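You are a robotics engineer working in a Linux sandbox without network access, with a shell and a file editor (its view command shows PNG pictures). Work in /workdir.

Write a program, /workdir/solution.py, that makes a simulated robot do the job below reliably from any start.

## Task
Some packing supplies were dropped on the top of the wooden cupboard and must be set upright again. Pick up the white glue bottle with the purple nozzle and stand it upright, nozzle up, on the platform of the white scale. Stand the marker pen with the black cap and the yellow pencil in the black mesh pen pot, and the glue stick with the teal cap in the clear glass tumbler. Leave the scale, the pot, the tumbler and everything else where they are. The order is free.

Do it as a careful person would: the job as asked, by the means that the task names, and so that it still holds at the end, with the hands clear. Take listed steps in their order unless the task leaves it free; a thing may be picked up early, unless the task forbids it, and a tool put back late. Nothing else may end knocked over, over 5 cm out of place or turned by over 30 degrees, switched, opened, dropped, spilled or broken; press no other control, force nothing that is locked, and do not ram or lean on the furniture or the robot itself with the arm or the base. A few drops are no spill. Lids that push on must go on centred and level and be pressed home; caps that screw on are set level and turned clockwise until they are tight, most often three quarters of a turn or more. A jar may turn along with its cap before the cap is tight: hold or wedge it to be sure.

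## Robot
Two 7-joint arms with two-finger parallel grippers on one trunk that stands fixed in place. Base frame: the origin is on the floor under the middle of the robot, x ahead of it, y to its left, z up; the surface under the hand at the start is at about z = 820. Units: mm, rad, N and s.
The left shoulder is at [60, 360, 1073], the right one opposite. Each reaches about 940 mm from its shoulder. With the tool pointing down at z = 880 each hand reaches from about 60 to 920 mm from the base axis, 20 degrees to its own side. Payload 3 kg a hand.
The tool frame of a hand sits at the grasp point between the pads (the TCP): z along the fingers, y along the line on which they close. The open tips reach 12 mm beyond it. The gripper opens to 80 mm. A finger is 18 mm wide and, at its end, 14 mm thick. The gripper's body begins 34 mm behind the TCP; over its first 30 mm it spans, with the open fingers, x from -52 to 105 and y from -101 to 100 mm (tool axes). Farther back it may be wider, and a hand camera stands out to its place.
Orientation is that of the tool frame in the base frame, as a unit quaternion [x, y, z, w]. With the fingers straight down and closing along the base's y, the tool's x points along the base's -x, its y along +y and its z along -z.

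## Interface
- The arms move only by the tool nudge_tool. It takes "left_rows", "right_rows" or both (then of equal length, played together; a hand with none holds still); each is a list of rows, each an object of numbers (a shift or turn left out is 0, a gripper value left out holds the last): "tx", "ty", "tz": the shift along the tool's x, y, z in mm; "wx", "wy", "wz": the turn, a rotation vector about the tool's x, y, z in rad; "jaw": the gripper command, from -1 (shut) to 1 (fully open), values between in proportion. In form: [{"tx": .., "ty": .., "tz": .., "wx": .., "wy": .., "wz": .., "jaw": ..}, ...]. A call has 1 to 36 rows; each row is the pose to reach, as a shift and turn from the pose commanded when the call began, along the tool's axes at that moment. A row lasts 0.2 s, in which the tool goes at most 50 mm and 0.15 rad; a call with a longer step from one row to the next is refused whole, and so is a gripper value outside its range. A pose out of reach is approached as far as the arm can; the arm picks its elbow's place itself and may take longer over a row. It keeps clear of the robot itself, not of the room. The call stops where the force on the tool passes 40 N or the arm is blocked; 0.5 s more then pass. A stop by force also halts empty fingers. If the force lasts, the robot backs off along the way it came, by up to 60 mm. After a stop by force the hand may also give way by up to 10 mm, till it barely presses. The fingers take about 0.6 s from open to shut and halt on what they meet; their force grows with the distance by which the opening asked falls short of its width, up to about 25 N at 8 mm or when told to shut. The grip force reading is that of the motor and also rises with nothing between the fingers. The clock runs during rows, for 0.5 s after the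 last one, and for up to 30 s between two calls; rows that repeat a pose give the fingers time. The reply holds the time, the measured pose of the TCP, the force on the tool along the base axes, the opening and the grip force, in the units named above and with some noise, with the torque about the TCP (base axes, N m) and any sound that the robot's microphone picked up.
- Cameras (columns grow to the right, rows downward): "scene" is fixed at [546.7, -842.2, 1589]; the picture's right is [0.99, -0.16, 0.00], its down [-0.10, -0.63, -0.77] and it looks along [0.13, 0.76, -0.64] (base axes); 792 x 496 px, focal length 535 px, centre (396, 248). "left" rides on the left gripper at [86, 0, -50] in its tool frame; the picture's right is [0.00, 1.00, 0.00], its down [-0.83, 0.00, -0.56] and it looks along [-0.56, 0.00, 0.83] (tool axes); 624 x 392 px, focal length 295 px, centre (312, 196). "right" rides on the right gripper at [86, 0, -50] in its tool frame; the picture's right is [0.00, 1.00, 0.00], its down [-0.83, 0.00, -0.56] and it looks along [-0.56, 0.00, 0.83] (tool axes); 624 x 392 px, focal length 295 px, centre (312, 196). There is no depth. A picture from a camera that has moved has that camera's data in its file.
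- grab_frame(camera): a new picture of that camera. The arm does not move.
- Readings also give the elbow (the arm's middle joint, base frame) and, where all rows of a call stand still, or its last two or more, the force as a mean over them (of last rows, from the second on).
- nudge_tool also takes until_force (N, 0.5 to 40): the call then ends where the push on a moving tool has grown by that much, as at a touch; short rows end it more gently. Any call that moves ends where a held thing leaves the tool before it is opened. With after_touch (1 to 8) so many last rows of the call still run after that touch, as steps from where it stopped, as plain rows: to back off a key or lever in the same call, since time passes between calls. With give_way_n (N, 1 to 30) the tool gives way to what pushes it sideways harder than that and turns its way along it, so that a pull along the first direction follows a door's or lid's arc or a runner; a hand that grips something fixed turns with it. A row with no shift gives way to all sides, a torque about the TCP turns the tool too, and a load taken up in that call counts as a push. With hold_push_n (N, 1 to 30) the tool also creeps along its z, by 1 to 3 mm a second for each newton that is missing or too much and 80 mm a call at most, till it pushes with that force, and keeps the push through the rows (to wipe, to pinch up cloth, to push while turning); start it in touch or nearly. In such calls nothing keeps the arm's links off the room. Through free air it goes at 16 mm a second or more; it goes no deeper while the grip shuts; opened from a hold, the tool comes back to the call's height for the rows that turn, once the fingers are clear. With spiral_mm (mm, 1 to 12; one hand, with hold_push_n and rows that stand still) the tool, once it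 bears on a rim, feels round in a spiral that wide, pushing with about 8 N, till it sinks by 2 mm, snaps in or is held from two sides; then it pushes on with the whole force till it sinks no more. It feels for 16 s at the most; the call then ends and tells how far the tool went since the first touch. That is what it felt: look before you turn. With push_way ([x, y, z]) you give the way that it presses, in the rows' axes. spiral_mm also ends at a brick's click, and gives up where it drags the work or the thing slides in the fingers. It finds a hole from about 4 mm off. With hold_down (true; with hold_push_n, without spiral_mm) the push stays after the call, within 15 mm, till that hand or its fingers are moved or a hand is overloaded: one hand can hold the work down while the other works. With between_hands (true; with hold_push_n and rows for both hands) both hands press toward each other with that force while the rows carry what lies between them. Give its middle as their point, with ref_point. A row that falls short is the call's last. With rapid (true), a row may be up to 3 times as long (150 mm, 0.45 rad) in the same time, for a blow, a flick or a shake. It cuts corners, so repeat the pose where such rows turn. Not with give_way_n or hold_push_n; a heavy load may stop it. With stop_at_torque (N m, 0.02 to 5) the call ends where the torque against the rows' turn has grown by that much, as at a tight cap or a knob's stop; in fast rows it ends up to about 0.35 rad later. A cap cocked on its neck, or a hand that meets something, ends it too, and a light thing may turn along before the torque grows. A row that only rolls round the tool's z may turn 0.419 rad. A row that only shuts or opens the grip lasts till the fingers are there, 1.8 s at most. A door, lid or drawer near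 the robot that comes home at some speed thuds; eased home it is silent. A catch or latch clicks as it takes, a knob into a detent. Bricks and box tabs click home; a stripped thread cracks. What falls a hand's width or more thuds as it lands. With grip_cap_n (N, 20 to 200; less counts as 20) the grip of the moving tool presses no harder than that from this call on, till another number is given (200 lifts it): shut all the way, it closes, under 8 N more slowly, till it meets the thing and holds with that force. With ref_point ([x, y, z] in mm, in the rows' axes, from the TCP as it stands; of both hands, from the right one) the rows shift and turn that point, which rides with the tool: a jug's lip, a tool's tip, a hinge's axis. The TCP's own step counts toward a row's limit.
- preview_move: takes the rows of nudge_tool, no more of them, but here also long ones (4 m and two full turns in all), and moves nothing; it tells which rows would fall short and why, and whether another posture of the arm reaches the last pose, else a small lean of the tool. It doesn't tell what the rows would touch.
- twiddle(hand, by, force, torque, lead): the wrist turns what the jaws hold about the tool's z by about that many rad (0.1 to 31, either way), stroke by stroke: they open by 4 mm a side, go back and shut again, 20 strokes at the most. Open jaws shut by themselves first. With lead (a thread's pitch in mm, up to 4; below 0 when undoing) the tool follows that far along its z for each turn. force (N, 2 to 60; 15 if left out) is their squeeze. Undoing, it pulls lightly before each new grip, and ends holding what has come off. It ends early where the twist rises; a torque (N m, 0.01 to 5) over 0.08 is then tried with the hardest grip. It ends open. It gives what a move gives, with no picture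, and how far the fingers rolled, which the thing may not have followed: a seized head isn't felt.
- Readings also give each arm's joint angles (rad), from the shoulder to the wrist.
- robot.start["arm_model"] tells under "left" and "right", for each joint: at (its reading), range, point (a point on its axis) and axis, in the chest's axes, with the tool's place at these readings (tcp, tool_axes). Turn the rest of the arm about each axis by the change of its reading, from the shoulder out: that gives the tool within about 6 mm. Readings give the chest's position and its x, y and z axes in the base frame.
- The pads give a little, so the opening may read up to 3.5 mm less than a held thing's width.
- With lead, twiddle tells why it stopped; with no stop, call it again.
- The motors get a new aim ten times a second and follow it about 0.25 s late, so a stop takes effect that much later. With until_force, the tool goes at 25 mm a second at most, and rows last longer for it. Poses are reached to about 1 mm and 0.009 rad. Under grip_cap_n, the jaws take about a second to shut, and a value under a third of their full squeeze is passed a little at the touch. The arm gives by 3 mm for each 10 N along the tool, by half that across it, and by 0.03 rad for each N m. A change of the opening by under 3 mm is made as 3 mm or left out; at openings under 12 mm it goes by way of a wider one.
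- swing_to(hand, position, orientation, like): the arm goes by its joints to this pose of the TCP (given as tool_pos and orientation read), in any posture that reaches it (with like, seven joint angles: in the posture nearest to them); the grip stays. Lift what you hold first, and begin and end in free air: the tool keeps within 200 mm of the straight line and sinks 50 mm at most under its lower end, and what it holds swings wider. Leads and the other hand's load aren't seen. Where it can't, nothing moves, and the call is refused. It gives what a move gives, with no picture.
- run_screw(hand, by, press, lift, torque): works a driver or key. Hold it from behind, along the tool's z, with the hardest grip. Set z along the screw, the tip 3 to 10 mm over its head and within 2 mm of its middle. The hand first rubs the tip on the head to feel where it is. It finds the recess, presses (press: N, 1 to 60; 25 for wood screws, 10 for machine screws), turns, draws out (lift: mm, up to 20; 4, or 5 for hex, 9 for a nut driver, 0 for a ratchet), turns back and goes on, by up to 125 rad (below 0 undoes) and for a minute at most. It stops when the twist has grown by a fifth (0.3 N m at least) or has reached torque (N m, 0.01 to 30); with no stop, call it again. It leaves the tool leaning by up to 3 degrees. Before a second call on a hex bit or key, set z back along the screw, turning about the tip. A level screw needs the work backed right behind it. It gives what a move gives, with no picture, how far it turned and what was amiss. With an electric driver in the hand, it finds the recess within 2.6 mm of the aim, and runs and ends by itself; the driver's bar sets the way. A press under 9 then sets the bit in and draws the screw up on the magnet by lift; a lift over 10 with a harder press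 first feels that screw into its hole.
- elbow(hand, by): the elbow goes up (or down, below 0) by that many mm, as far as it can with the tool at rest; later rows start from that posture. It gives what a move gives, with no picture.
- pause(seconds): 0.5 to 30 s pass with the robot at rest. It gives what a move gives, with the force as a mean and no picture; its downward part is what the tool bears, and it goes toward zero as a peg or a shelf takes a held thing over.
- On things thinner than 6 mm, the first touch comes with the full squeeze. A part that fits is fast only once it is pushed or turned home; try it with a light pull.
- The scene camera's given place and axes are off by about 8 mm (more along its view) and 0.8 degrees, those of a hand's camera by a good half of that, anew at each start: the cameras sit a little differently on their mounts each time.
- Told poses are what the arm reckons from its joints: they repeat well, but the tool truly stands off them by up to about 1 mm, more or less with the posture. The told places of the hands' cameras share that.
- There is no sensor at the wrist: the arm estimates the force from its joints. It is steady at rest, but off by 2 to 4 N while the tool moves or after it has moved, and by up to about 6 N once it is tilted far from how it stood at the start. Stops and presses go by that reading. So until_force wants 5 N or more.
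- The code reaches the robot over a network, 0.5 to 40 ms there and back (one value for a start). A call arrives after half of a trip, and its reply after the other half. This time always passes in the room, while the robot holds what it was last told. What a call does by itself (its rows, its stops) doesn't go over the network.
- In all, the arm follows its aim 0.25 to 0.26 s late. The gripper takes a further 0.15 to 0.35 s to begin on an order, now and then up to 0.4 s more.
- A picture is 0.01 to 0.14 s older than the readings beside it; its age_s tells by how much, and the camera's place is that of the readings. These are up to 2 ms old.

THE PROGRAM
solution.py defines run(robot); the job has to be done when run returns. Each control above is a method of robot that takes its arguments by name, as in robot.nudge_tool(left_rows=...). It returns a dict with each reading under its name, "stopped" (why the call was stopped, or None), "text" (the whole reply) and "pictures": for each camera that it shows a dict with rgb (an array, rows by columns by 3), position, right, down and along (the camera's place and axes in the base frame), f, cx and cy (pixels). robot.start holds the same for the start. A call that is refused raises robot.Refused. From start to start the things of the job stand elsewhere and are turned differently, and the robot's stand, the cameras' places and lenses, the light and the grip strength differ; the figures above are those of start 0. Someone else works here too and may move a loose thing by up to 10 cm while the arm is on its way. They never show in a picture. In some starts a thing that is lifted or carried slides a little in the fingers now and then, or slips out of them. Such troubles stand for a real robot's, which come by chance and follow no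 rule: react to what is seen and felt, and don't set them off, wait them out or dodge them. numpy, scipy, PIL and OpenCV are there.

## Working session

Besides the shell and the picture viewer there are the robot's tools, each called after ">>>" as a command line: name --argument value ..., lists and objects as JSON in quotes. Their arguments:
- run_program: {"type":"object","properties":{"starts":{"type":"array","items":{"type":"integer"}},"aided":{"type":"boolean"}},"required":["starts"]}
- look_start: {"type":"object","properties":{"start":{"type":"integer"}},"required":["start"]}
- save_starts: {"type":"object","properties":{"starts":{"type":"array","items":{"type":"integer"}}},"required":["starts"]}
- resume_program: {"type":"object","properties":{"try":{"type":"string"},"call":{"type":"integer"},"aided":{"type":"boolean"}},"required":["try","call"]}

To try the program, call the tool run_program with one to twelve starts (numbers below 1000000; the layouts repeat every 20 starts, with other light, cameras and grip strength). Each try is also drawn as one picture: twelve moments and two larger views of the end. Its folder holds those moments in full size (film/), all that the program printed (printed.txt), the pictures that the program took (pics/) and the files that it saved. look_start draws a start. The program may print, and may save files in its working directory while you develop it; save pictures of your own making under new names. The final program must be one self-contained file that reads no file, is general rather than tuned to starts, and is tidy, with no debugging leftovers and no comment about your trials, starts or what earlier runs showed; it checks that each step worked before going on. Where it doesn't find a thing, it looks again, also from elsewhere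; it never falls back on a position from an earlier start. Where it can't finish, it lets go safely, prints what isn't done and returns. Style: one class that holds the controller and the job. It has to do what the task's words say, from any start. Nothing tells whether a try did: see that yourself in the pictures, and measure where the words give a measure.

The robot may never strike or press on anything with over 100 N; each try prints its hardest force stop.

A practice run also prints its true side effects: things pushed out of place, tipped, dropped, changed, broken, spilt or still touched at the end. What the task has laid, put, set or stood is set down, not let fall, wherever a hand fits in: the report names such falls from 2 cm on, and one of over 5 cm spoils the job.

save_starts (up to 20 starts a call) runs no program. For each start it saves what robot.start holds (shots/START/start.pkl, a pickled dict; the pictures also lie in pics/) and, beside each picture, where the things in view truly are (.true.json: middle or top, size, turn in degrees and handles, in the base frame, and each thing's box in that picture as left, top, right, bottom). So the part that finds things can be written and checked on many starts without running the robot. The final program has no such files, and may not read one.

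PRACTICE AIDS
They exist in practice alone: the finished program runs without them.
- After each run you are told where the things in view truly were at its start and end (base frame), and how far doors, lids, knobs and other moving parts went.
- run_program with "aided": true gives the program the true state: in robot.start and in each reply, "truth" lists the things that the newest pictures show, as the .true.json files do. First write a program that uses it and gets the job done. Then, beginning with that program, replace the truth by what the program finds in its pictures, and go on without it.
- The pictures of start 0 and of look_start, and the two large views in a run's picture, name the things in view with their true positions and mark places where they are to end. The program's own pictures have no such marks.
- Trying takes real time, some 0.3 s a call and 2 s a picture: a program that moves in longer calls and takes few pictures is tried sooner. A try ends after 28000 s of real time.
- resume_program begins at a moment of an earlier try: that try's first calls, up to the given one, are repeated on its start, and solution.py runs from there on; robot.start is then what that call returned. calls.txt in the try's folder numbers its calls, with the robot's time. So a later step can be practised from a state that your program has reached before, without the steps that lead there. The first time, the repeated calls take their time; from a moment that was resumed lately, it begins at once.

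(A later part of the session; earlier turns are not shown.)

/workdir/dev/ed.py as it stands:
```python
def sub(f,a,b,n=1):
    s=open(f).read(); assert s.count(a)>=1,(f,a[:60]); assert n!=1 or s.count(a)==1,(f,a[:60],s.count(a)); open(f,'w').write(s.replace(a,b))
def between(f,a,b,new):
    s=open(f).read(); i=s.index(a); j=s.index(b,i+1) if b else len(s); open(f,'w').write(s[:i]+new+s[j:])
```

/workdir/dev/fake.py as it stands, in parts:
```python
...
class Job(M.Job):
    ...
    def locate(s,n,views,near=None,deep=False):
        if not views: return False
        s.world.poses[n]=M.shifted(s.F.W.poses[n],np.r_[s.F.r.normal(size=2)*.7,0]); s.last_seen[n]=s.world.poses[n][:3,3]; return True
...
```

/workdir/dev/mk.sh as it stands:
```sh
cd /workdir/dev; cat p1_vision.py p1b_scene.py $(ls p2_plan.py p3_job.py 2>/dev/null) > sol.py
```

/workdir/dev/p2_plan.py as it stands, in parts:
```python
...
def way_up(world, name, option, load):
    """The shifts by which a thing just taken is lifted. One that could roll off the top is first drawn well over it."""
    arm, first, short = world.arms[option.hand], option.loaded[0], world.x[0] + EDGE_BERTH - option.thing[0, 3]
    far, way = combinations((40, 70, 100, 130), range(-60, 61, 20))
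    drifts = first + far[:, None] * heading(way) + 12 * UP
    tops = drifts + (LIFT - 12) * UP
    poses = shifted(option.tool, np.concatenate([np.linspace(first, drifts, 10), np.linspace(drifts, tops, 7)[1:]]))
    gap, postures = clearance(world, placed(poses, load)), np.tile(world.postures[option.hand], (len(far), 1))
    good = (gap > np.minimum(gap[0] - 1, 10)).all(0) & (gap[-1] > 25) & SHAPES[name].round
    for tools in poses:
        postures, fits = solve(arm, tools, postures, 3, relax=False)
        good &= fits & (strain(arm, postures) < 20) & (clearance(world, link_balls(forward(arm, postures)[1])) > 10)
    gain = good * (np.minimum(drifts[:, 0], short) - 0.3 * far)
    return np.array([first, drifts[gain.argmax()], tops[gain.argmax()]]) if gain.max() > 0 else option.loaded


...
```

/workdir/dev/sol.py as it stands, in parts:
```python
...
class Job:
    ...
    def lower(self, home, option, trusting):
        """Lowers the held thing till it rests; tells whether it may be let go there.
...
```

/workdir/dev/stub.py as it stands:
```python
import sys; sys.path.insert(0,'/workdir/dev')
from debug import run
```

```bash
cd /workdir/dev; python - <<'E'
from ed import *
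sub('p2_plan.py','''    gain = good * (np.minimum(drifts[:, 0], short) - 0.3 * far)
''','''    gain = good * (np.minimum(drifts[:, 0], short) - 0.3 * far - 0.1 * np.abs(drifts[:, 1]) - 15)
''')
E
sh mk.sh; export OMP_NUM_THREADS=1 OPENBLAS_NUM_THREADS=1; (seq 0 19 | sed 's/^/L/') | timeout 560 xargs -P 2 -n 10 python fake.py 2>&1 | cut -c1-260
```

```text
L0 ok 23s  stick:l6s |  stick:r2H | bottle:r32H | HIT@47 8 ('swing', 'right', 69) [ 711. -346.  881.] | marker:l4s | marker:r4H | pencil:r3H
L10 ok 27s bottle:r6H |  stick:l2s |  stick:r2H | marker:l2s | drift[ 77. -63.] | marker:l3H | pencil:l3H
L1 ok 20s  stick:l2s |  stick:r3H | bottle:r7H | marker:l3H | drift[ 66. -24.] | pencil:l3H
L11 ok 23s bottle:r3s | bottle:l3H |  stick:l4H | marker:l2s | drift[ 30. -25.] | marker:r4H | pencil:r4H
L12 ok 23s bottle:r5H |  stick:l2s |  stick:r2H | marker:l2s | drift[123. -45.] | marker:r4H | pencil:r3H
L2 ok 36s  stick:l3s |  stick:r2H | bottle:r14s | bottle:l3H | marker:l3s | drift[ 55. -45.] | marker:r3H | pencil:r3H
L13 ok 29s  stick:l2s | drift[ 52. -46.] |  stick:r2H | bottle:r5s | bottle:l3H | marker:r13H | drift[ 77. -64.] | pencil:r2H
L3 ok 27s  stick:l2s |  stick:r4H | bottle:r7s | bottle:l4H | marker:l3s | drift[ 64. -24.] | marker:r3H | pencil:r3H
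L14 ok 27s  stick:l8s |  stick:r2H | bottle:r6s | bottle:l4H | marker:l4H | drift[ 51. -45.] | pencil:r3H
L4 ok 28s  stick:l1s | drift[99.  1.] |  stick:r2H | bottle:r6s | bottle:l2H | marker:l3s | drift[ 76. -64.] | marker:r4H | pencil:r2H
L15 ok 28s  stick:l2s |  stick:r2H | bottle:r6s | bottle:l3H | marker:l2s | drift[ 37. -14.] | marker:r4H | pencil:r4H
L5 ok 28s  stick:l4s |  stick:r4H | bottle:r12H | marker:l2s | drift[ 31. -26.] | marker:r3H | pencil:r3H
L6 ok 22s  stick:l2s | drift[ 31. -26.] |  stick:r4H | bottle:r10H | marker:l5s | marker:r2H | pencil:r3H
L16 ok 39s aim l [965. 288. 870.] |  stick:l11sc-10 |  stick:r2H | bottle:r11s | bottle:r2H | marker:l2s | drift[40.  1.] | marker:r4H | pencil:r3H
L7 ok 21s  stick:l9s |  stick:r4H | bottle:r7s | bottle:l3H | marker:l3H | drift[70.  0.] | pencil:l3H
L17 ok 19s  stick:l5s |  stick:r4H | bottle:r4H | marker:l4H | pencil:l3H
L8 ok 26s  stick:l3H | bottle:r19s | bottle:l2H | marker:l3s | drift[70. -1.] | marker:r3H | pencil:r4H
L18 ok 18s  stick:l2s | drift[ 55. -46.] |  stick:r3H | bottle:r3H | marker:l2s | drift[39. -2.] | marker:r3H | pencil:r3H
L9 ok 21s  stick:l8s |  stick:r4H | bottle:r3s | bottle:l2H | marker:l4H | pencil:r3H
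L19 ok 23s  stick:l1s | drift[93. 34.] |  stick:r3H | bottle:r6s | bottle:l5H | marker:l2s | marker:r4H | pencil:r3H
```

```bash
cd /workdir/dev; export OMP_NUM_THREADS=1 OPENBLAS_NUM_THREADS=1; (seq 1 16 | sed 's/^/R/') | timeout 560 xargs -P 2 -n 8 python fake.py 2>&1 | cut -c1-230; cp stub.py ../solution.py; cp sol.py bak/sol_023.py
```

```text
R1 ok 30s  stick:l1s |  stick:r2H | bottle:r5s | bottle:l3H | marker:l5H | pencil:l3H
R9 FAIL 62s aim l [963. 683. 869.] | aim l [963. 683. 869.] | NONE glue stick [963. 683. 869.] | bottle:r4s | bottle:l2H | NONE marker [834. 649. 829.] | pencil:r3H | NONE glue stick [963. 683. 869.] | NONE marker [834. 649. 829.]
R2 ok 36s  stick:l9s |  stick:r2H | bottle:r16s | bottle:l3H | marker:l3s | marker:r4H | drift[39. -1.] | pencil:r2H | aimW l [ 876. -359.  959.]
R3 FAIL 39s  stick:l1s | drift[102.  -0.] |  stick:r3H | bottle:r39s | bottle:l3H | NONE marker [752. 633. 829.] | pencil:l2s | pencil:r3H | NONE marker [752. 633. 829.] | NONE marker [752. 633. 829.]
R10 ok 49s  stick:l17sc-3 |  stick:r4H | bottle:r30s | bottle:l3H | marker:l6s | marker:r3H | pencil:r3H
R4 ok 27s  stick:l5s |  stick:r4H | bottle:r4s | bottle:l2H | marker:l7s | marker:r3H | pencil:r3H
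R11 ok 33s  stick:l3H | drift[54. 45.] | bottle:r34s | HIT@37 4 ('swing', 'right', 59) [ 728. -257.  914.] | bottle:l3H | marker:l3s | marker:r5H | pencil:r3H | aimW l [ 800. -290.  959.]
R5 ok 36s  stick:l1s | drift[100.  -0.] |  stick:r3H | bottle:r8s | bottle:l2H | marker:l13sc-10 | marker:r3H | pencil:r3H
R6 ok 33s  stick:l4s |  stick:r2H | bottle:r29s | bottle:r2H | marker:l4s | marker:r4H | pencil:r3H
R12 FAIL 74s aim l [929. 609. 870.] | aim l [929. 609. 870.] | NONE glue stick [929. 609. 870.] | bottle:r11s | bottle:l3H | marker:l2s | drift[ 76. -65.] | marker:r3H | pencil:r4H | NONE glue stick [929. 609. 870.] | NONE glue st
R7 ok 30s  stick:l1s | drift[ 76. -66.] |  stick:r3H | bottle:r4s | bottle:l3H | marker:l4s | marker:r3H | pencil:r3H
R13 ok 20s  stick:l3s |  stick:r4H | bottle:r3H | marker:l3H | drift[130.   0.] | pencil:r4H
R8 ok 25s  stick:l3H | bottle:r6s | bottle:l2H | marker:l2s | drift[100. -84.] | marker:r3H | pencil:r4H
R14 ok 25s  stick:l6s |  stick:r3H | bottle:r4H | marker:l6s | marker:r3H | pencil:r3H
R15 ok 59s aim l [877. 507. 869.] |  stick:l24s |  stick:r9H | drift[42.  1.] | bottle:r14s | bottle:l3H | marker:l3s | marker:r4H | drift[39.  1.] | pencil:r3H
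R16 ok 83s aim l [921. 410. 870.] |  stick:l25sc-3 |  stick:r3H | bottle:r15sc-17 | HIT@81 -5 ('nudge', 'right', 45) [ 790. -696. 1055.] | bottle:r4s | bottle:r3H | marker:l2s | drift[ 53. -44.] | marker:r4H | pencil:r3H
```

>>> run_program --starts '[241,244,245,247,251,252,253,259,240,248,250,254]' --aided true

```text
start 241: the program ran to its end; ended at 581 s after 344 calls; force stops 0; side effects: none; picture: runs/023_start241/film.png
truly, at the start (base frame, mm): craft glue bottle middle [744.0, -362.0, 841.0], turned -19.0 degrees; kitchen scale pan top [714.0, 250.0, 838.0], turned -90.0 degrees; glue stick middle [670.0, 480.0, 868.0], turned 87.0 degrees; tumbler middle [855.0, -294.0, 866.0], turned 74.0 degrees; pencil middle [717.0, -10.0, 824.0], turned 0.0 degrees; pen pot middle [693.0, -265.0, 869.0], turned -51.0 degrees; marker pen middle [573.0, 416.0, 829.0], turned 51.0 degrees; dispatch card middle [626.0, -140.0, 821.0], turned -85.0 degrees; kitchen scale tare button middle [610.0, 195.0, 839.0], slid to -0.0 (shut 0.0, open 2.0); kitchen scale middle [696.0, 250.0, 829.0], turned -90.0 degrees; lid middle [876.0, -510.0, 1030.0], turned 0.0 degrees
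truly, at the end (base frame, mm): craft glue bottle middle [718.0, 257.0, 925.0], turned -25.0 degrees; kitchen scale pan top [714.0, 250.0, 838.0], turned -90.0 degrees; glue stick middle [857.0, -295.0, 880.0], turned 138.0 degrees; tumbler middle [855.0, -294.0, 866.0], turned 74.0 degrees; pencil middle [626.0, -281.0, 897.0], turned 104.0 degrees; pen pot middle [635.0, -263.0, 869.0], turned -51.0 degrees; marker pen middle [637.0, -268.0, 886.0], turned -83.0 degrees; ball of twine middle [719.0, -524.0, 855.0], turned 0.0 degrees; desk fan vanes middle [801.0, 720.0, 1085.0], turned to 0.0 degrees (shut 0.0, open 180.0); lid middle [876.0, -510.0, 1030.0], turned 0.0 degrees; kitchen scale tare button middle [610.0, 195.0, 839.0], slid to -0.0 (shut 0.0, open 2.0)
truly, parts that move: kitchen scale tare button slides from 0 (shut) to 2 (open) mm: -0 at the start, -0 to -0 on the way, -0 at the end; desk fan vanes turns from 0 (shut) to 180 (open) degrees: 0 at the start, 0 to 0 on the way, 0 at the end; desk fan speed dial turns from 0 (shut) to 120 (open) degrees: 0 at the start, 0 to 0 on the way, 0 at the end; top packing cupboard drawer slides from 0 (shut) to 348 (open) mm: 0 at the start, 0 to 0 on the way, 0 at the end
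Trouble with the glue stick: the glue stick slipped out of the fingers.
Trouble with the glue stick: the glue stick slipped out of the fingers.
Trouble with the pencil: the pencil slipped out of the fingers.

start 244: the program ran to its end; ended at 505 s after 297 calls; force stops 0; side effects: none; picture: runs/023_start244/film.png
truly, at the start (base frame, mm): craft glue bottle middle [709.0, -302.0, 841.0], turned 7.0 degrees; kitchen scale pan top [714.0, 300.0, 838.0], turned -90.0 degrees; glue stick middle [603.0, 483.0, 868.0], turned 117.0 degrees; tumbler middle [784.0, -280.0, 866.0], turned 31.0 degrees; pencil middle [717.0, 40.0, 824.0], turned 0.0 degrees; pen pot middle [934.0, -250.0, 869.0], turned 2.0 degrees; marker pen middle [594.0, 604.0, 829.0], turned 96.0 degrees; dispatch card middle [626.0, -90.0, 821.0], turned -85.0 degrees; kitchen scale tare button middle [610.0, 245.0, 839.0], slid to -0.0 (shut 0.0, open 2.0); kitchen scale middle [696.0, 300.0, 829.0], turned -90.0 degrees; lid middle [876.0, -460.0, 1030.0], turned 0.0 degrees; ball of twine middle [719.0, -474.0, 855.0], turned 0.0 degrees; dispatch card middle [616.0, 70.0, 821.0], turned -90.0 degrees; ink pad middle [826.0, -20.0, 828.0], turned -90.0 degrees; water bottle middle [876.0, -460.0, 926.0], turned 0.0 degrees
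truly, at the end (base frame, mm): craft glue bottle middle [714.0, 300.0, 925.0], turned -25.0 degrees; kitchen scale pan top [714.0, 300.0, 838.0], turned -90.0 degrees; glue stick middle [782.0, -282.0, 880.0], turned 117.0 degrees; tumbler middle [784.0, -280.0, 866.0], turned 31.0 degrees; pencil middle [943.0, -266.0, 896.0], turned 152.0 degrees; pen pot middle [934.0, -250.0, 869.0], turned 2.0 degrees; marker pen middle [949.0, -258.0, 890.0], turned -25.0 degrees; ball of twine middle [719.0, -474.0, 855.0], turned 0.0 degrees; lid middle [876.0, -460.0, 1030.0], turned 0.0 degrees; kitchen scale tare button middle [610.0, 245.0, 839.0], slid to -0.0 (shut 0.0, open 2.0); kitchen scale middle [696.0, 300.0, 829.0], turned -90.0 degrees; desk fan vanes middle [801.0, 770.0, 1085.0], turned to 0.0 degrees (shut 0.0, open 180.0)
truly, parts that move: kitchen scale tare button slides from 0 (shut) to 2 (open) mm: -0 at the start, -0 to -0 on the way, -0 at the end; desk fan vanes turns from 0 (shut) to 180 (open) degrees: 0 at the start, 0 to 0 on the way, 0 at the end; desk fan speed dial turns from 0 (shut) to 120 (open) degrees: 0 at the start, 0 to 0 on the way, 0 at the end; top packing cupboard drawer slides from 0 (shut) to 348 (open) mm: 0 at the start, 0 to 0 on the way, 0 at the end; right packing cupboard door turns from 0 (shut) to 108 (open) degrees: 0 at the start, 0 to 0 on the way, 0 at the end

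start 245: the program ran to its end; ended at 466 s after 279 calls; force stops 0; side effects: none; picture: runs/023_start245/film.png
truly, at the start (base frame, mm): craft glue bottle middle [770.0, -398.0, 841.0], turned -4.0 degrees; kitchen scale pan top [764.0, 200.0, 838.0], turned -90.0 degrees; glue stick middle [926.0, 257.0, 868.0], turned -37.0 degrees; tumbler middle [950.0, -390.0, 866.0], turned 65.0 degrees; pencil middle [767.0, -60.0, 824.0], turned 0.0 degrees; pen pot middle [836.0, -346.0, 869.0], turned -118.0 degrees; marker pen middle [641.0, 553.0, 829.0], turned -145.0 degrees; kitchen scale tare button middle [660.0, 145.0, 839.0], slid to -0.0 (shut 0.0, open 2.0); kitchen scale middle [746.0, 200.0, 829.0], turned -90.0 degrees; dispatch card middle [676.0, -190.0, 821.0], turned -85.0 degrees; dispatch card middle [666.0, -30.0, 821.0], turned -90.0 degrees; rubber stamp middle [826.0, 0.0, 859.0], turned -90.0 degrees
truly, at the end (base frame, mm): craft glue bottle middle [763.0, 200.0, 925.0], turned -12.0 degrees; kitchen scale pan top [764.0, 200.0, 838.0], turned -90.0 degrees; glue stick middle [950.0, -392.0, 880.0], turned 158.0 degrees; tumbler middle [950.0, -390.0, 866.0], turned 65.0 degrees; pencil middle [853.0, -342.0, 895.0], turned -135.0 degrees; pen pot middle [836.0, -346.0, 869.0], turned -119.0 degrees; marker pen middle [845.0, -332.0, 890.0], turned 61.0 degrees; desk fan vanes middle [851.0, 670.0, 1085.0], turned to 0.0 degrees (shut 0.0, open 180.0); ball of twine middle [769.0, -574.0, 855.0], turned 0.0 degrees
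truly, parts that move: kitchen scale tare button slides from 0 (shut) to 2 (open) mm: -0 at the start, -0 to -0 on the way, -0 at the end; desk fan vanes turns from 0 (shut) to 180 (open) degrees: 0 at the start, 0 to 0 on the way, 0 at the end; desk fan speed dial turns from 0 (shut) to 120 (open) degrees: 0 at the start, 0 to 0 on the way, 0 at the end; left packing cupboard door turns from 0 (shut) to 108 (open) degrees: 0 at the start, 0 to 0 on the way, 0 at the end; top packing cupboard drawer slides from 0 (shut) to 348 (open) mm: 0 at the start, 0 to 0 on the way, 0 at the end

start 247: the program ran to its end; ended at 510 s after 306 calls; force stops 0; side effects: none; picture: runs/023_start247/film.png
truly, at the start (base frame, mm): craft glue bottle middle [790.0, -258.0, 841.0], turned -17.0 degrees; kitchen scale pan top [764.0, 350.0, 838.0], turned -90.0 degrees; glue stick middle [897.0, 550.0, 868.0], turned 65.0 degrees; tumbler middle [936.0, -217.0, 866.0], turned -43.0 degrees; pencil middle [767.0, 90.0, 824.0], turned 0.0 degrees; pen pot middle [740.0, -180.0, 869.0], turned 77.0 degrees; marker pen middle [670.0, 574.0, 829.0], turned 144.0 degrees; kitchen scale tare button middle [660.0, 295.0, 839.0], slid to -0.0 (shut 0.0, open 2.0)
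truly, at the end (base frame, mm): craft glue bottle middle [763.0, 351.0, 925.0], turned -19.0 degrees; kitchen scale pan top [764.0, 350.0, 838.0], turned -90.0 degrees; glue stick middle [933.0, -217.0, 880.0], turned 37.0 degrees; tumbler middle [936.0, -217.0, 866.0], turned -43.0 degrees; pencil middle [748.0, -167.0, 895.0], turned -130.0 degrees; pen pot middle [741.0, -180.0, 869.0], turned 77.0 degrees; marker pen middle [752.0, -192.0, 890.0], turned -46.0 degrees; kitchen scale tare button middle [660.0, 295.0, 839.0], slid to -0.0 (shut 0.0, open 2.0); ball of twine middle [769.0, -424.0, 855.0], turned 0.0 degrees; kitchen scale middle [746.0, 350.0, 829.0], turned -90.0 degrees
truly, parts that move: kitchen scale tare button slides from 0 (shut) to 2 (open) mm: -0 at the start, -0 to -0 on the way, -0 at the end; desk fan vanes turns from 0 (shut) to 180 (open) degrees: 0 at the start, 0 to 0 on the way, 0 at the end; desk fan speed dial turns from 0 (shut) to 120 (open) degrees: 0 at the start, 0 to 0 on the way, 0 at the end; top packing cupboard drawer slides from 0 (shut) to 348 (open) mm: 0 at the start, 0 to 0 on the way, 0 at the end; right packing cupboard door turns from 0 (shut) to 108 (open) degrees: 0 at the start, 0 to 0 on the way, 0 at the end
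Trouble with the marker: the marker slipped out of the fingers.

start 251: the program ran to its end; ended at 492 s after 286 calls; force stops 0; side effects: none; picture: runs/023_start251/film.png
truly, at the start (base frame, mm): craft glue bottle middle [720.0, -292.0, 895.0], turned 5.0 degrees; kitchen scale pan top [714.0, 350.0, 838.0], turned -90.0 degrees; glue stick middle [793.0, 493.0, 868.0], turned -103.0 degrees; tumbler middle [714.0, -218.0, 866.0], turned 130.0 degrees; pencil middle [717.0, 90.0, 824.0], turned 0.0 degrees; pen pot middle [838.0, -226.0, 869.0], turned -107.0 degrees; marker pen middle [549.0, 442.0, 829.0], turned -90.0 degrees; kitchen scale tare button middle [610.0, 295.0, 839.0], slid to -0.0 (shut 0.0, open 2.0); kitchen scale middle [696.0, 350.0, 829.0], turned -90.0 degrees; dispatch card middle [616.0, 120.0, 821.0], turned -90.0 degrees; rubber stamp middle [776.0, 150.0, 859.0], turned -90.0 degrees; dispatch card middle [626.0, -40.0, 821.0], turned -85.0 degrees
truly, at the end (base frame, mm): craft glue bottle middle [713.0, 349.0, 925.0], turned -20.0 degrees; kitchen scale pan top [714.0, 350.0, 838.0], turned -90.0 degrees; glue stick middle [713.0, -218.0, 880.0], turned -177.0 degrees; tumbler middle [714.0, -218.0, 866.0], turned 130.0 degrees; pencil middle [839.0, -208.0, 896.0], turned -125.0 degrees; pen pot middle [838.0, -226.0, 869.0], turned -107.0 degrees; marker pen middle [852.0, -216.0, 890.0], turned 43.0 degrees; kitchen scale tare button middle [610.0, 295.0, 839.0], slid to -0.0 (shut 0.0, open 2.0); ball of twine middle [719.0, -424.0, 855.0], turned 0.0 degrees; kitchen scale middle [696.0, 350.0, 829.0], turned -90.0 degrees; lid middle [876.0, -410.0, 1030.0], turned 0.0 degrees
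truly, parts that move: kitchen scale tare button slides from 0 (shut) to 2 (open) mm: -0 at the start, -0 to -0 on the way, -0 at the end; desk fan vanes turns from 0 (shut) to 180 (open) degrees: 0 at the start, 0 to 0 on the way, 0 at the end; desk fan speed dial turns from 0 (shut) to 120 (open) degrees: 0 at the start, 0 to 0 on the way, 0 at the end; top packing cupboard drawer slides from 0 (shut) to 348 (open) mm: 0 at the start, 0 to 0 on the way, 0 at the end
Trouble with the pencil: the pencil slipped out of the fingers.

start 252: the program ran to its end; ended at 458 s after 271 calls; force stops 0; side effects: none; picture: runs/023_start252/film.png
truly, at the start (base frame, mm): craft glue bottle middle [734.0, -424.0, 906.0], turned -9.0 degrees; kitchen scale pan top [714.0, 250.0, 838.0], turned -90.0 degrees; glue stick middle [666.0, 460.0, 868.0], turned -99.0 degrees; tumbler middle [727.0, -361.0, 866.0], turned 134.0 degrees; pencil middle [717.0, -10.0, 824.0], turned 0.0 degrees; pen pot middle [865.0, -187.0, 869.0], turned 76.0 degrees; marker pen middle [562.0, 471.0, 829.0], turned -105.0 degrees; kitchen scale tare button middle [610.0, 195.0, 839.0], slid to -0.0 (shut 0.0, open 2.0); kitchen scale middle [696.0, 250.0, 829.0], turned -90.0 degrees; lid middle [876.0, -510.0, 1030.0], turned 0.0 degrees; dispatch card middle [626.0, -140.0, 821.0], turned -85.0 degrees; ball of twine middle [719.0, -524.0, 855.0], turned 0.0 degrees; rubber stamp middle [776.0, 50.0, 859.0], turned -90.0 degrees; dispatch card middle [616.0, 20.0, 821.0], turned -90.0 degrees; water bottle middle [876.0, -510.0, 926.0], turned 0.0 degrees; sponge middle [920.0, 220.0, 836.0]
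truly, at the end (base frame, mm): craft glue bottle middle [713.0, 250.0, 925.0], turned 1.0 degrees; kitchen scale pan top [714.0, 250.0, 838.0], turned -90.0 degrees; glue stick middle [728.0, -360.0, 880.0], turned -171.0 degrees; tumbler middle [727.0, -360.0, 866.0], turned 133.0 degrees; pencil middle [872.0, -173.0, 895.0], turned -129.0 degrees; pen pot middle [865.0, -187.0, 869.0], turned 76.0 degrees; marker pen middle [882.0, -181.0, 890.0], turned 33.0 degrees; ball of twine middle [719.0, -524.0, 855.0], turned 0.0 degrees; desk fan vanes middle [801.0, 720.0, 1085.0], turned to 0.0 degrees (shut 0.0, open 180.0); lid middle [876.0, -510.0, 1030.0], turned 0.0 degrees; kitchen scale tare button middle [610.0, 195.0, 839.0], slid to -0.0 (shut 0.0, open 2.0)
truly, parts that move: kitchen scale tare button slides from 0 (shut) to 2 (open) mm: -0 at the start, -0 to -0 on the way, -0 at the end; desk fan vanes turns from 0 (shut) to 180 (open) degrees: 0 at the start, 0 to 0 on the way, 0 at the end; desk fan speed dial turns from 0 (shut) to 120 (open) degrees: 0 at the start, 0 to 0 on the way, 0 at the end; top packing cupboard drawer slides from 0 (shut) to 348 (open) mm: 0 at the start, 0 to 0 on the way, 0 at the end

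start 253: the program ran to its end; ended at 488 s after 273 calls; force stops 0; side effects: none; picture: runs/023_start253/film.png
truly, at the start (base frame, mm): craft glue bottle middle [716.0, -456.0, 841.0], turned 10.0 degrees; kitchen scale pan top [714.0, 150.0, 838.0], turned -90.0 degrees; glue stick middle [582.0, 446.0, 868.0], turned -73.0 degrees; tumbler middle [767.0, -402.0, 866.0], turned -112.0 degrees; pencil middle [717.0, -110.0, 824.0], turned 0.0 degrees; pen pot middle [940.0, -332.0, 869.0], turned -40.0 degrees; marker pen middle [612.0, 387.0, 829.0], turned -164.0 degrees; kitchen scale tare button middle [610.0, 95.0, 839.0], slid to -0.0 (shut 0.0, open 2.0); kitchen scale middle [696.0, 150.0, 829.0], turned -90.0 degrees; dispatch card middle [626.0, -240.0, 821.0], turned -85.0 degrees; dispatch card middle [616.0, -80.0, 821.0], turned -90.0 degrees
truly, at the end (base frame, mm): craft glue bottle middle [713.0, 150.0, 925.0], turned -26.0 degrees; kitchen scale pan top [714.0, 150.0, 838.0], turned -90.0 degrees; glue stick middle [767.0, -403.0, 880.0], turned -164.0 degrees; tumbler middle [767.0, -402.0, 866.0], turned -112.0 degrees; pencil middle [948.0, -345.0, 895.0], turned 135.0 degrees; pen pot middle [940.0, -332.0, 869.0], turned -40.0 degrees; marker pen middle [956.0, -328.0, 890.0], turned 19.0 degrees; desk fan vanes middle [801.0, 620.0, 1085.0], turned to 0.0 degrees (shut 0.0, open 180.0); ball of twine middle [719.0, -624.0, 855.0], turned 0.0 degrees; lid middle [876.0, -610.0, 1030.0], turned 0.0 degrees; dispatch card middle [626.0, -240.0, 821.0], turned -85.0 degrees; desk fan speed dial middle [773.0, 613.0, 867.0], turned to 0.0 degrees (shut 0.0, open 120.0)
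truly, parts that move: kitchen scale tare button slides from 0 (shut) to 2 (open) mm: -0 at the start, -0 to -0 on the way, -0 at the end; desk fan vanes turns from 0 (shut) to 180 (open) degrees: 0 at the start, 0 to 0 on the way, 0 at the end; desk fan speed dial turns from 0 (shut) to 120 (open) degrees: 0 at the start, 0 to 0 on the way, 0 at the end; top packing cupboard drawer slides from 0 (shut) to 348 (open) mm: 0 at the start, 0 to 0 on the way, 0 at the end; left packing cupboard door turns from 0 (shut) to 108 (open) degrees: 0 at the start, 0 to 0 on the way, 0 at the end

start 259: the program ran to its end; ended at 489 s after 282 calls; force stops 0; side effects: none; picture: runs/023_start259/film.png
truly, at the start (base frame, mm): craft glue bottle middle [840.0, -356.0, 841.0], turned -17.0 degrees; kitchen scale pan top [814.0, 250.0, 838.0], turned -90.0 degrees; glue stick middle [662.0, 453.0, 868.0], turned -74.0 degrees; tumbler middle [773.0, -307.0, 866.0], turned -77.0 degrees; pencil middle [817.0, -10.0, 824.0], turned 0.0 degrees; pen pot middle [920.0, -253.0, 869.0], turned 93.0 degrees; marker pen middle [768.0, 454.0, 829.0], turned 77.0 degrees; dispatch card middle [726.0, -140.0, 821.0], turned -85.0 degrees; ball of twine middle [819.0, -524.0, 855.0], turned 0.0 degrees; lid middle [976.0, -510.0, 1030.0], turned 0.0 degrees; kitchen scale tare button middle [710.0, 195.0, 839.0], slid to -0.0 (shut 0.0, open 2.0)
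truly, at the end (base frame, mm): craft glue bottle middle [812.0, 250.0, 925.0], turned -28.0 degrees; kitchen scale pan top [814.0, 250.0, 838.0], turned -90.0 degrees; glue stick middle [773.0, -309.0, 880.0], turned -136.0 degrees; tumbler middle [773.0, -307.0, 866.0], turned -77.0 degrees; pencil middle [924.0, -273.0, 897.0], turned 142.0 degrees; pen pot middle [920.0, -253.0, 869.0], turned 93.0 degrees; marker pen middle [930.0, -259.0, 888.0], turned -18.0 degrees
truly, parts that move: kitchen scale tare button slides from 0 (shut) to 2 (open) mm: -0 at the start, -0 to -0 on the way, -0 at the end; desk fan vanes turns from 0 (shut) to 180 (open) degrees: 0 at the start, 0 to 0 on the way, 0 at the end; desk fan speed dial turns from 0 (shut) to 120 (open) degrees: 0 at the start, 0 to 0 on the way, 0 at the end; right packing cupboard door turns from 0 (shut) to 108 (open) degrees: 0 at the start, 0 to 0 on the way, 0 at the end; top packing cupboard drawer slides from 0 (shut) to 348 (open) mm: 0 at the start, 0 to 0 on the way, 0 at the end

start 240: the program ran to its end; ended at 471 s after 272 calls; force stops 0; side effects: none; picture: runs/023_start240/film.png
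truly, at the start (base frame, mm): craft glue bottle middle [706.0, -343.0, 841.0], turned 11.0 degrees; kitchen scale pan top [714.0, 250.0, 838.0], turned -90.0 degrees; glue stick middle [795.0, 545.0, 868.0], turned 78.0 degrees; tumbler middle [779.0, -358.0, 866.0], turned -104.0 degrees; pencil middle [717.0, -10.0, 824.0], turned 0.0 degrees; pen pot middle [852.0, -245.0, 869.0], turned 160.0 degrees; marker pen middle [780.0, 466.0, 829.0], turned 178.0 degrees; dispatch card middle [626.0, -140.0, 821.0], turned -85.0 degrees; kitchen scale tare button middle [610.0, 195.0, 839.0], slid to -0.0 (shut 0.0, open 2.0); dispatch card middle [616.0, 20.0, 821.0], turned -90.0 degrees; kitchen scale middle [696.0, 250.0, 829.0], turned -90.0 degrees; ink pad middle [826.0, -70.0, 828.0], turned -90.0 degrees; lid middle [876.0, -510.0, 1030.0], turned 0.0 degrees; ball of twine middle [719.0, -524.0, 855.0], turned 0.0 degrees; rubber stamp middle [776.0, 50.0, 859.0], turned -90.0 degrees
truly, at the end (base frame, mm): craft glue bottle middle [713.0, 251.0, 925.0], turned -51.0 degrees; kitchen scale pan top [714.0, 250.0, 838.0], turned -90.0 degrees; glue stick middle [778.0, -358.0, 880.0], turned -131.0 degrees; tumbler middle [779.0, -358.0, 866.0], turned -104.0 degrees; pencil middle [867.0, -236.0, 896.0], turned -172.0 degrees; pen pot middle [852.0, -245.0, 869.0], turned 160.0 degrees; marker pen middle [868.0, -251.0, 890.0], turned -6.0 degrees; ball of twine middle [719.0, -524.0, 855.0], turned 0.0 degrees; desk fan vanes middle [801.0, 720.0, 1085.0], turned to 0.0 degrees (shut 0.0, open 180.0); lid middle [876.0, -510.0, 1030.0], turned 0.0 degrees; kitchen scale tare button middle [610.0, 195.0, 839.0], slid to -0.0 (shut 0.0, open 2.0)
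truly, parts that move: kitchen scale tare button slides from 0 (shut) to 2 (open) mm: -0 at the start, -0 to -0 on the way, -0 at the end; desk fan vanes turns from 0 (shut) to 180 (open) degrees: 0 at the start, 0 to 0 on the way, 0 at the end; desk fan speed dial turns from 0 (shut) to 120 (open) degrees: 0 at the start, 0 to 0 on the way, 0 at the end; right packing cupboard door turns from 0 (shut) to 108 (open) degrees: 0 at the start, 0 to 0 on the way, 0 at the end; top packing cupboard drawer slides from 0 (shut) to 348 (open) mm: 0 at the start, 0 to 0 on the way, 0 at the end

start 248: the program ran to its end; ended at 512 s after 304 calls; force stops 0; side effects: none; picture: runs/023_start248/film.png
truly, at the start (base frame, mm): craft glue bottle middle [746.0, -308.0, 841.0], turned -25.0 degrees; kitchen scale pan top [714.0, 300.0, 838.0], turned -90.0 degrees; glue stick middle [773.0, 466.0, 868.0], turned -89.0 degrees; tumbler middle [678.0, -276.0, 866.0], turned -40.0 degrees; pencil middle [717.0, 40.0, 824.0], turned 0.0 degrees; pen pot middle [840.0, -228.0, 869.0], turned 123.0 degrees; marker pen middle [624.0, 460.0, 829.0], turned 7.0 degrees; kitchen scale tare button middle [610.0, 245.0, 839.0], slid to -0.0 (shut 0.0, open 2.0); dispatch card middle [626.0, -90.0, 821.0], turned -85.0 degrees; kitchen scale middle [696.0, 300.0, 829.0], turned -90.0 degrees; dispatch card middle [616.0, 70.0, 821.0], turned -90.0 degrees
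truly, at the end (base frame, mm): craft glue bottle middle [716.0, 299.0, 925.0], turned -30.0 degrees; kitchen scale pan top [714.0, 300.0, 838.0], turned -90.0 degrees; glue stick middle [675.0, -277.0, 880.0], turned 177.0 degrees; tumbler middle [678.0, -276.0, 866.0], turned -41.0 degrees; pencil middle [859.0, -228.0, 897.0], turned -142.0 degrees; pen pot middle [840.0, -228.0, 869.0], turned 123.0 degrees; marker pen middle [841.0, -218.0, 888.0], turned 60.0 degrees; ball of twine middle [719.0, -474.0, 855.0], turned 0.0 degrees; lid middle [876.0, -460.0, 1030.0], turned 0.0 degrees; kitchen scale tare button middle [610.0, 245.0, 839.0], slid to -0.0 (shut 0.0, open 2.0); kitchen scale middle [696.0, 300.0, 829.0], turned -90.0 degrees; desk fan vanes middle [801.0, 770.0, 1085.0], turned to 0.0 degrees (shut 0.0, open 180.0)
truly, parts that move: kitchen scale tare button slides from 0 (shut) to 2 (open) mm: -0 at the start, -0 to -0 on the way, -0 at the end; desk fan vanes turns from 0 (shut) to 180 (open) degrees: 0 at the start, 0 to 0 on the way, 0 at the end; desk fan speed dial turns from 0 (shut) to 120 (open) degrees: 0 at the start, 0 to 0 on the way, 0 at the end; top packing cupboard drawer slides from 0 (shut) to 348 (open) mm: 0 at the start, 0 to 0 on the way, 0 at the end
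Trouble with the glue bottle: the glue bottle slipped out of the fingers.
Trouble with the marker: the marker slipped out of the fingers.
Trouble with the marker: the marker slipped out of the fingers.

start 250: the program ran to its end; ended at 428 s after 251 calls; force stops 0; side effects: none; picture: runs/023_start250/film.png
truly, at the start (base frame, mm): craft glue bottle middle [722.0, -379.0, 905.0], turned 2.0 degrees; kitchen scale pan top [714.0, 300.0, 838.0], turned -90.0 degrees; glue stick middle [630.0, 692.0, 868.0], turned -41.0 degrees; tumbler middle [718.0, -315.0, 866.0], turned -22.0 degrees; pencil middle [717.0, 40.0, 824.0], turned 0.0 degrees; pen pot middle [752.0, -173.0, 869.0], turned -166.0 degrees; marker pen middle [632.0, 554.0, 829.0], turned 22.0 degrees; kitchen scale tare button middle [610.0, 245.0, 839.0], slid to -0.0 (shut 0.0, open 2.0); lid middle [876.0, -460.0, 1030.0], turned 0.0 degrees; dispatch card middle [626.0, -90.0, 821.0], turned -85.0 degrees; kitchen scale middle [696.0, 300.0, 829.0], turned -90.0 degrees; dispatch card middle [616.0, 70.0, 821.0], turned -90.0 degrees; ink pad middle [826.0, -20.0, 828.0], turned -90.0 degrees; ball of twine middle [719.0, -474.0, 855.0], turned 0.0 degrees
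truly, at the end (base frame, mm): craft glue bottle middle [714.0, 300.0, 925.0], turned -38.0 degrees; kitchen scale pan top [714.0, 300.0, 838.0], turned -90.0 degrees; glue stick middle [718.0, -317.0, 880.0], turned -144.0 degrees; tumbler middle [718.0, -315.0, 866.0], turned -22.0 degrees; pencil middle [767.0, -183.0, 895.0], turned 116.0 degrees; pen pot middle [752.0, -173.0, 869.0], turned -166.0 degrees; marker pen middle [755.0, -190.0, 890.0], turned -80.0 degrees; ball of twine middle [719.0, -474.0, 855.0], turned 0.0 degrees; lid middle [876.0, -460.0, 1030.0], turned 0.0 degrees; kitchen scale tare button middle [610.0, 245.0, 839.0], slid to -0.0 (shut 0.0, open 2.0); kitchen scale middle [696.0, 300.0, 829.0], turned -90.0 degrees; desk fan vanes middle [801.0, 770.0, 1085.0], turned to 0.0 degrees (shut 0.0, open 180.0)
truly, parts that move: kitchen scale tare button slides from 0 (shut) to 2 (open) mm: -0 at the start, -0 to -0 on the way, -0 at the end; desk fan vanes turns from 0 (shut) to 180 (open) degrees: 0 at the start, 0 to 0 on the way, 0 at the end; desk fan speed dial turns from 0 (shut) to 120 (open) degrees: 0 at the start, 0 to 0 on the way, 0 at the end; top packing cupboard drawer slides from 0 (shut) to 348 (open) mm: 0 at the start, 0 to 0 on the way, 0 at the end

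start 254: the program ran to its end; ended at 535 s after 304 calls; force stops 0; side effects: none; picture: runs/023_start254/film.png
truly, at the start (base frame, mm): craft glue bottle middle [718.0, -359.0, 841.0], turned 2.0 degrees; kitchen scale pan top [714.0, 250.0, 838.0], turned -90.0 degrees; glue stick middle [966.0, 374.0, 868.0], turned 57.0 degrees; tumbler middle [789.0, -321.0, 866.0], turned -15.0 degrees; pencil middle [717.0, -10.0, 824.0], turned 0.0 degrees; pen pot middle [820.0, -192.0, 869.0], turned 64.0 degrees; marker pen middle [620.0, 507.0, 829.0], turned 142.0 degrees; dispatch card middle [626.0, -140.0, 821.0], turned -85.0 degrees; dispatch card middle [616.0, 20.0, 821.0], turned -90.0 degrees; kitchen scale tare button middle [610.0, 195.0, 839.0], slid to -0.0 (shut 0.0, open 2.0); kitchen scale middle [696.0, 250.0, 829.0], turned -90.0 degrees; ink pad middle [826.0, -70.0, 828.0], turned -90.0 degrees; rubber stamp middle [776.0, 50.0, 859.0], turned -90.0 degrees
truly, at the end (base frame, mm): craft glue bottle middle [715.0, 252.0, 925.0], turned -158.0 degrees; kitchen scale pan top [714.0, 250.0, 838.0], turned -90.0 degrees; glue stick middle [789.0, -322.0, 880.0], turned 98.0 degrees; tumbler middle [789.0, -321.0, 866.0], turned -15.0 degrees; pencil middle [840.0, -193.0, 897.0], turned -142.0 degrees; pen pot middle [820.0, -192.0, 869.0], turned 64.0 degrees; marker pen middle [832.0, -183.0, 889.0], turned 32.0 degrees; ball of twine middle [719.0, -524.0, 855.0], turned 0.0 degrees; desk fan vanes middle [801.0, 720.0, 1085.0], turned to 0.0 degrees (shut 0.0, open 180.0); lid middle [876.0, -510.0, 1030.0], turned 0.0 degrees; kitchen scale tare button middle [610.0, 195.0, 839.0], slid to -0.0 (shut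 0.0, open 2.0)
truly, parts that move: kitchen scale tare button slides from 0 (shut) to 2 (open) mm: -0 at the start, -0 to -0 on the way, -0 at the end; desk fan vanes turns from 0 (shut) to 180 (open) degrees: 0 at the start, 0 to 0 on the way, 0 at the end; desk fan speed dial turns from 0 (shut) to 120 (open) degrees: 0 at the start, 0 to 0 on the way, 0 at the end; top packing cupboard drawer slides from 0 (shut) to 348 (open) mm: 0 at the start, 0 to 0 on the way, 0 at the end; left packing cupboard door turns from 0 (shut) to 108 (open) degrees: 0 at the start, 0 to 0 on the way, 0 at the end
```

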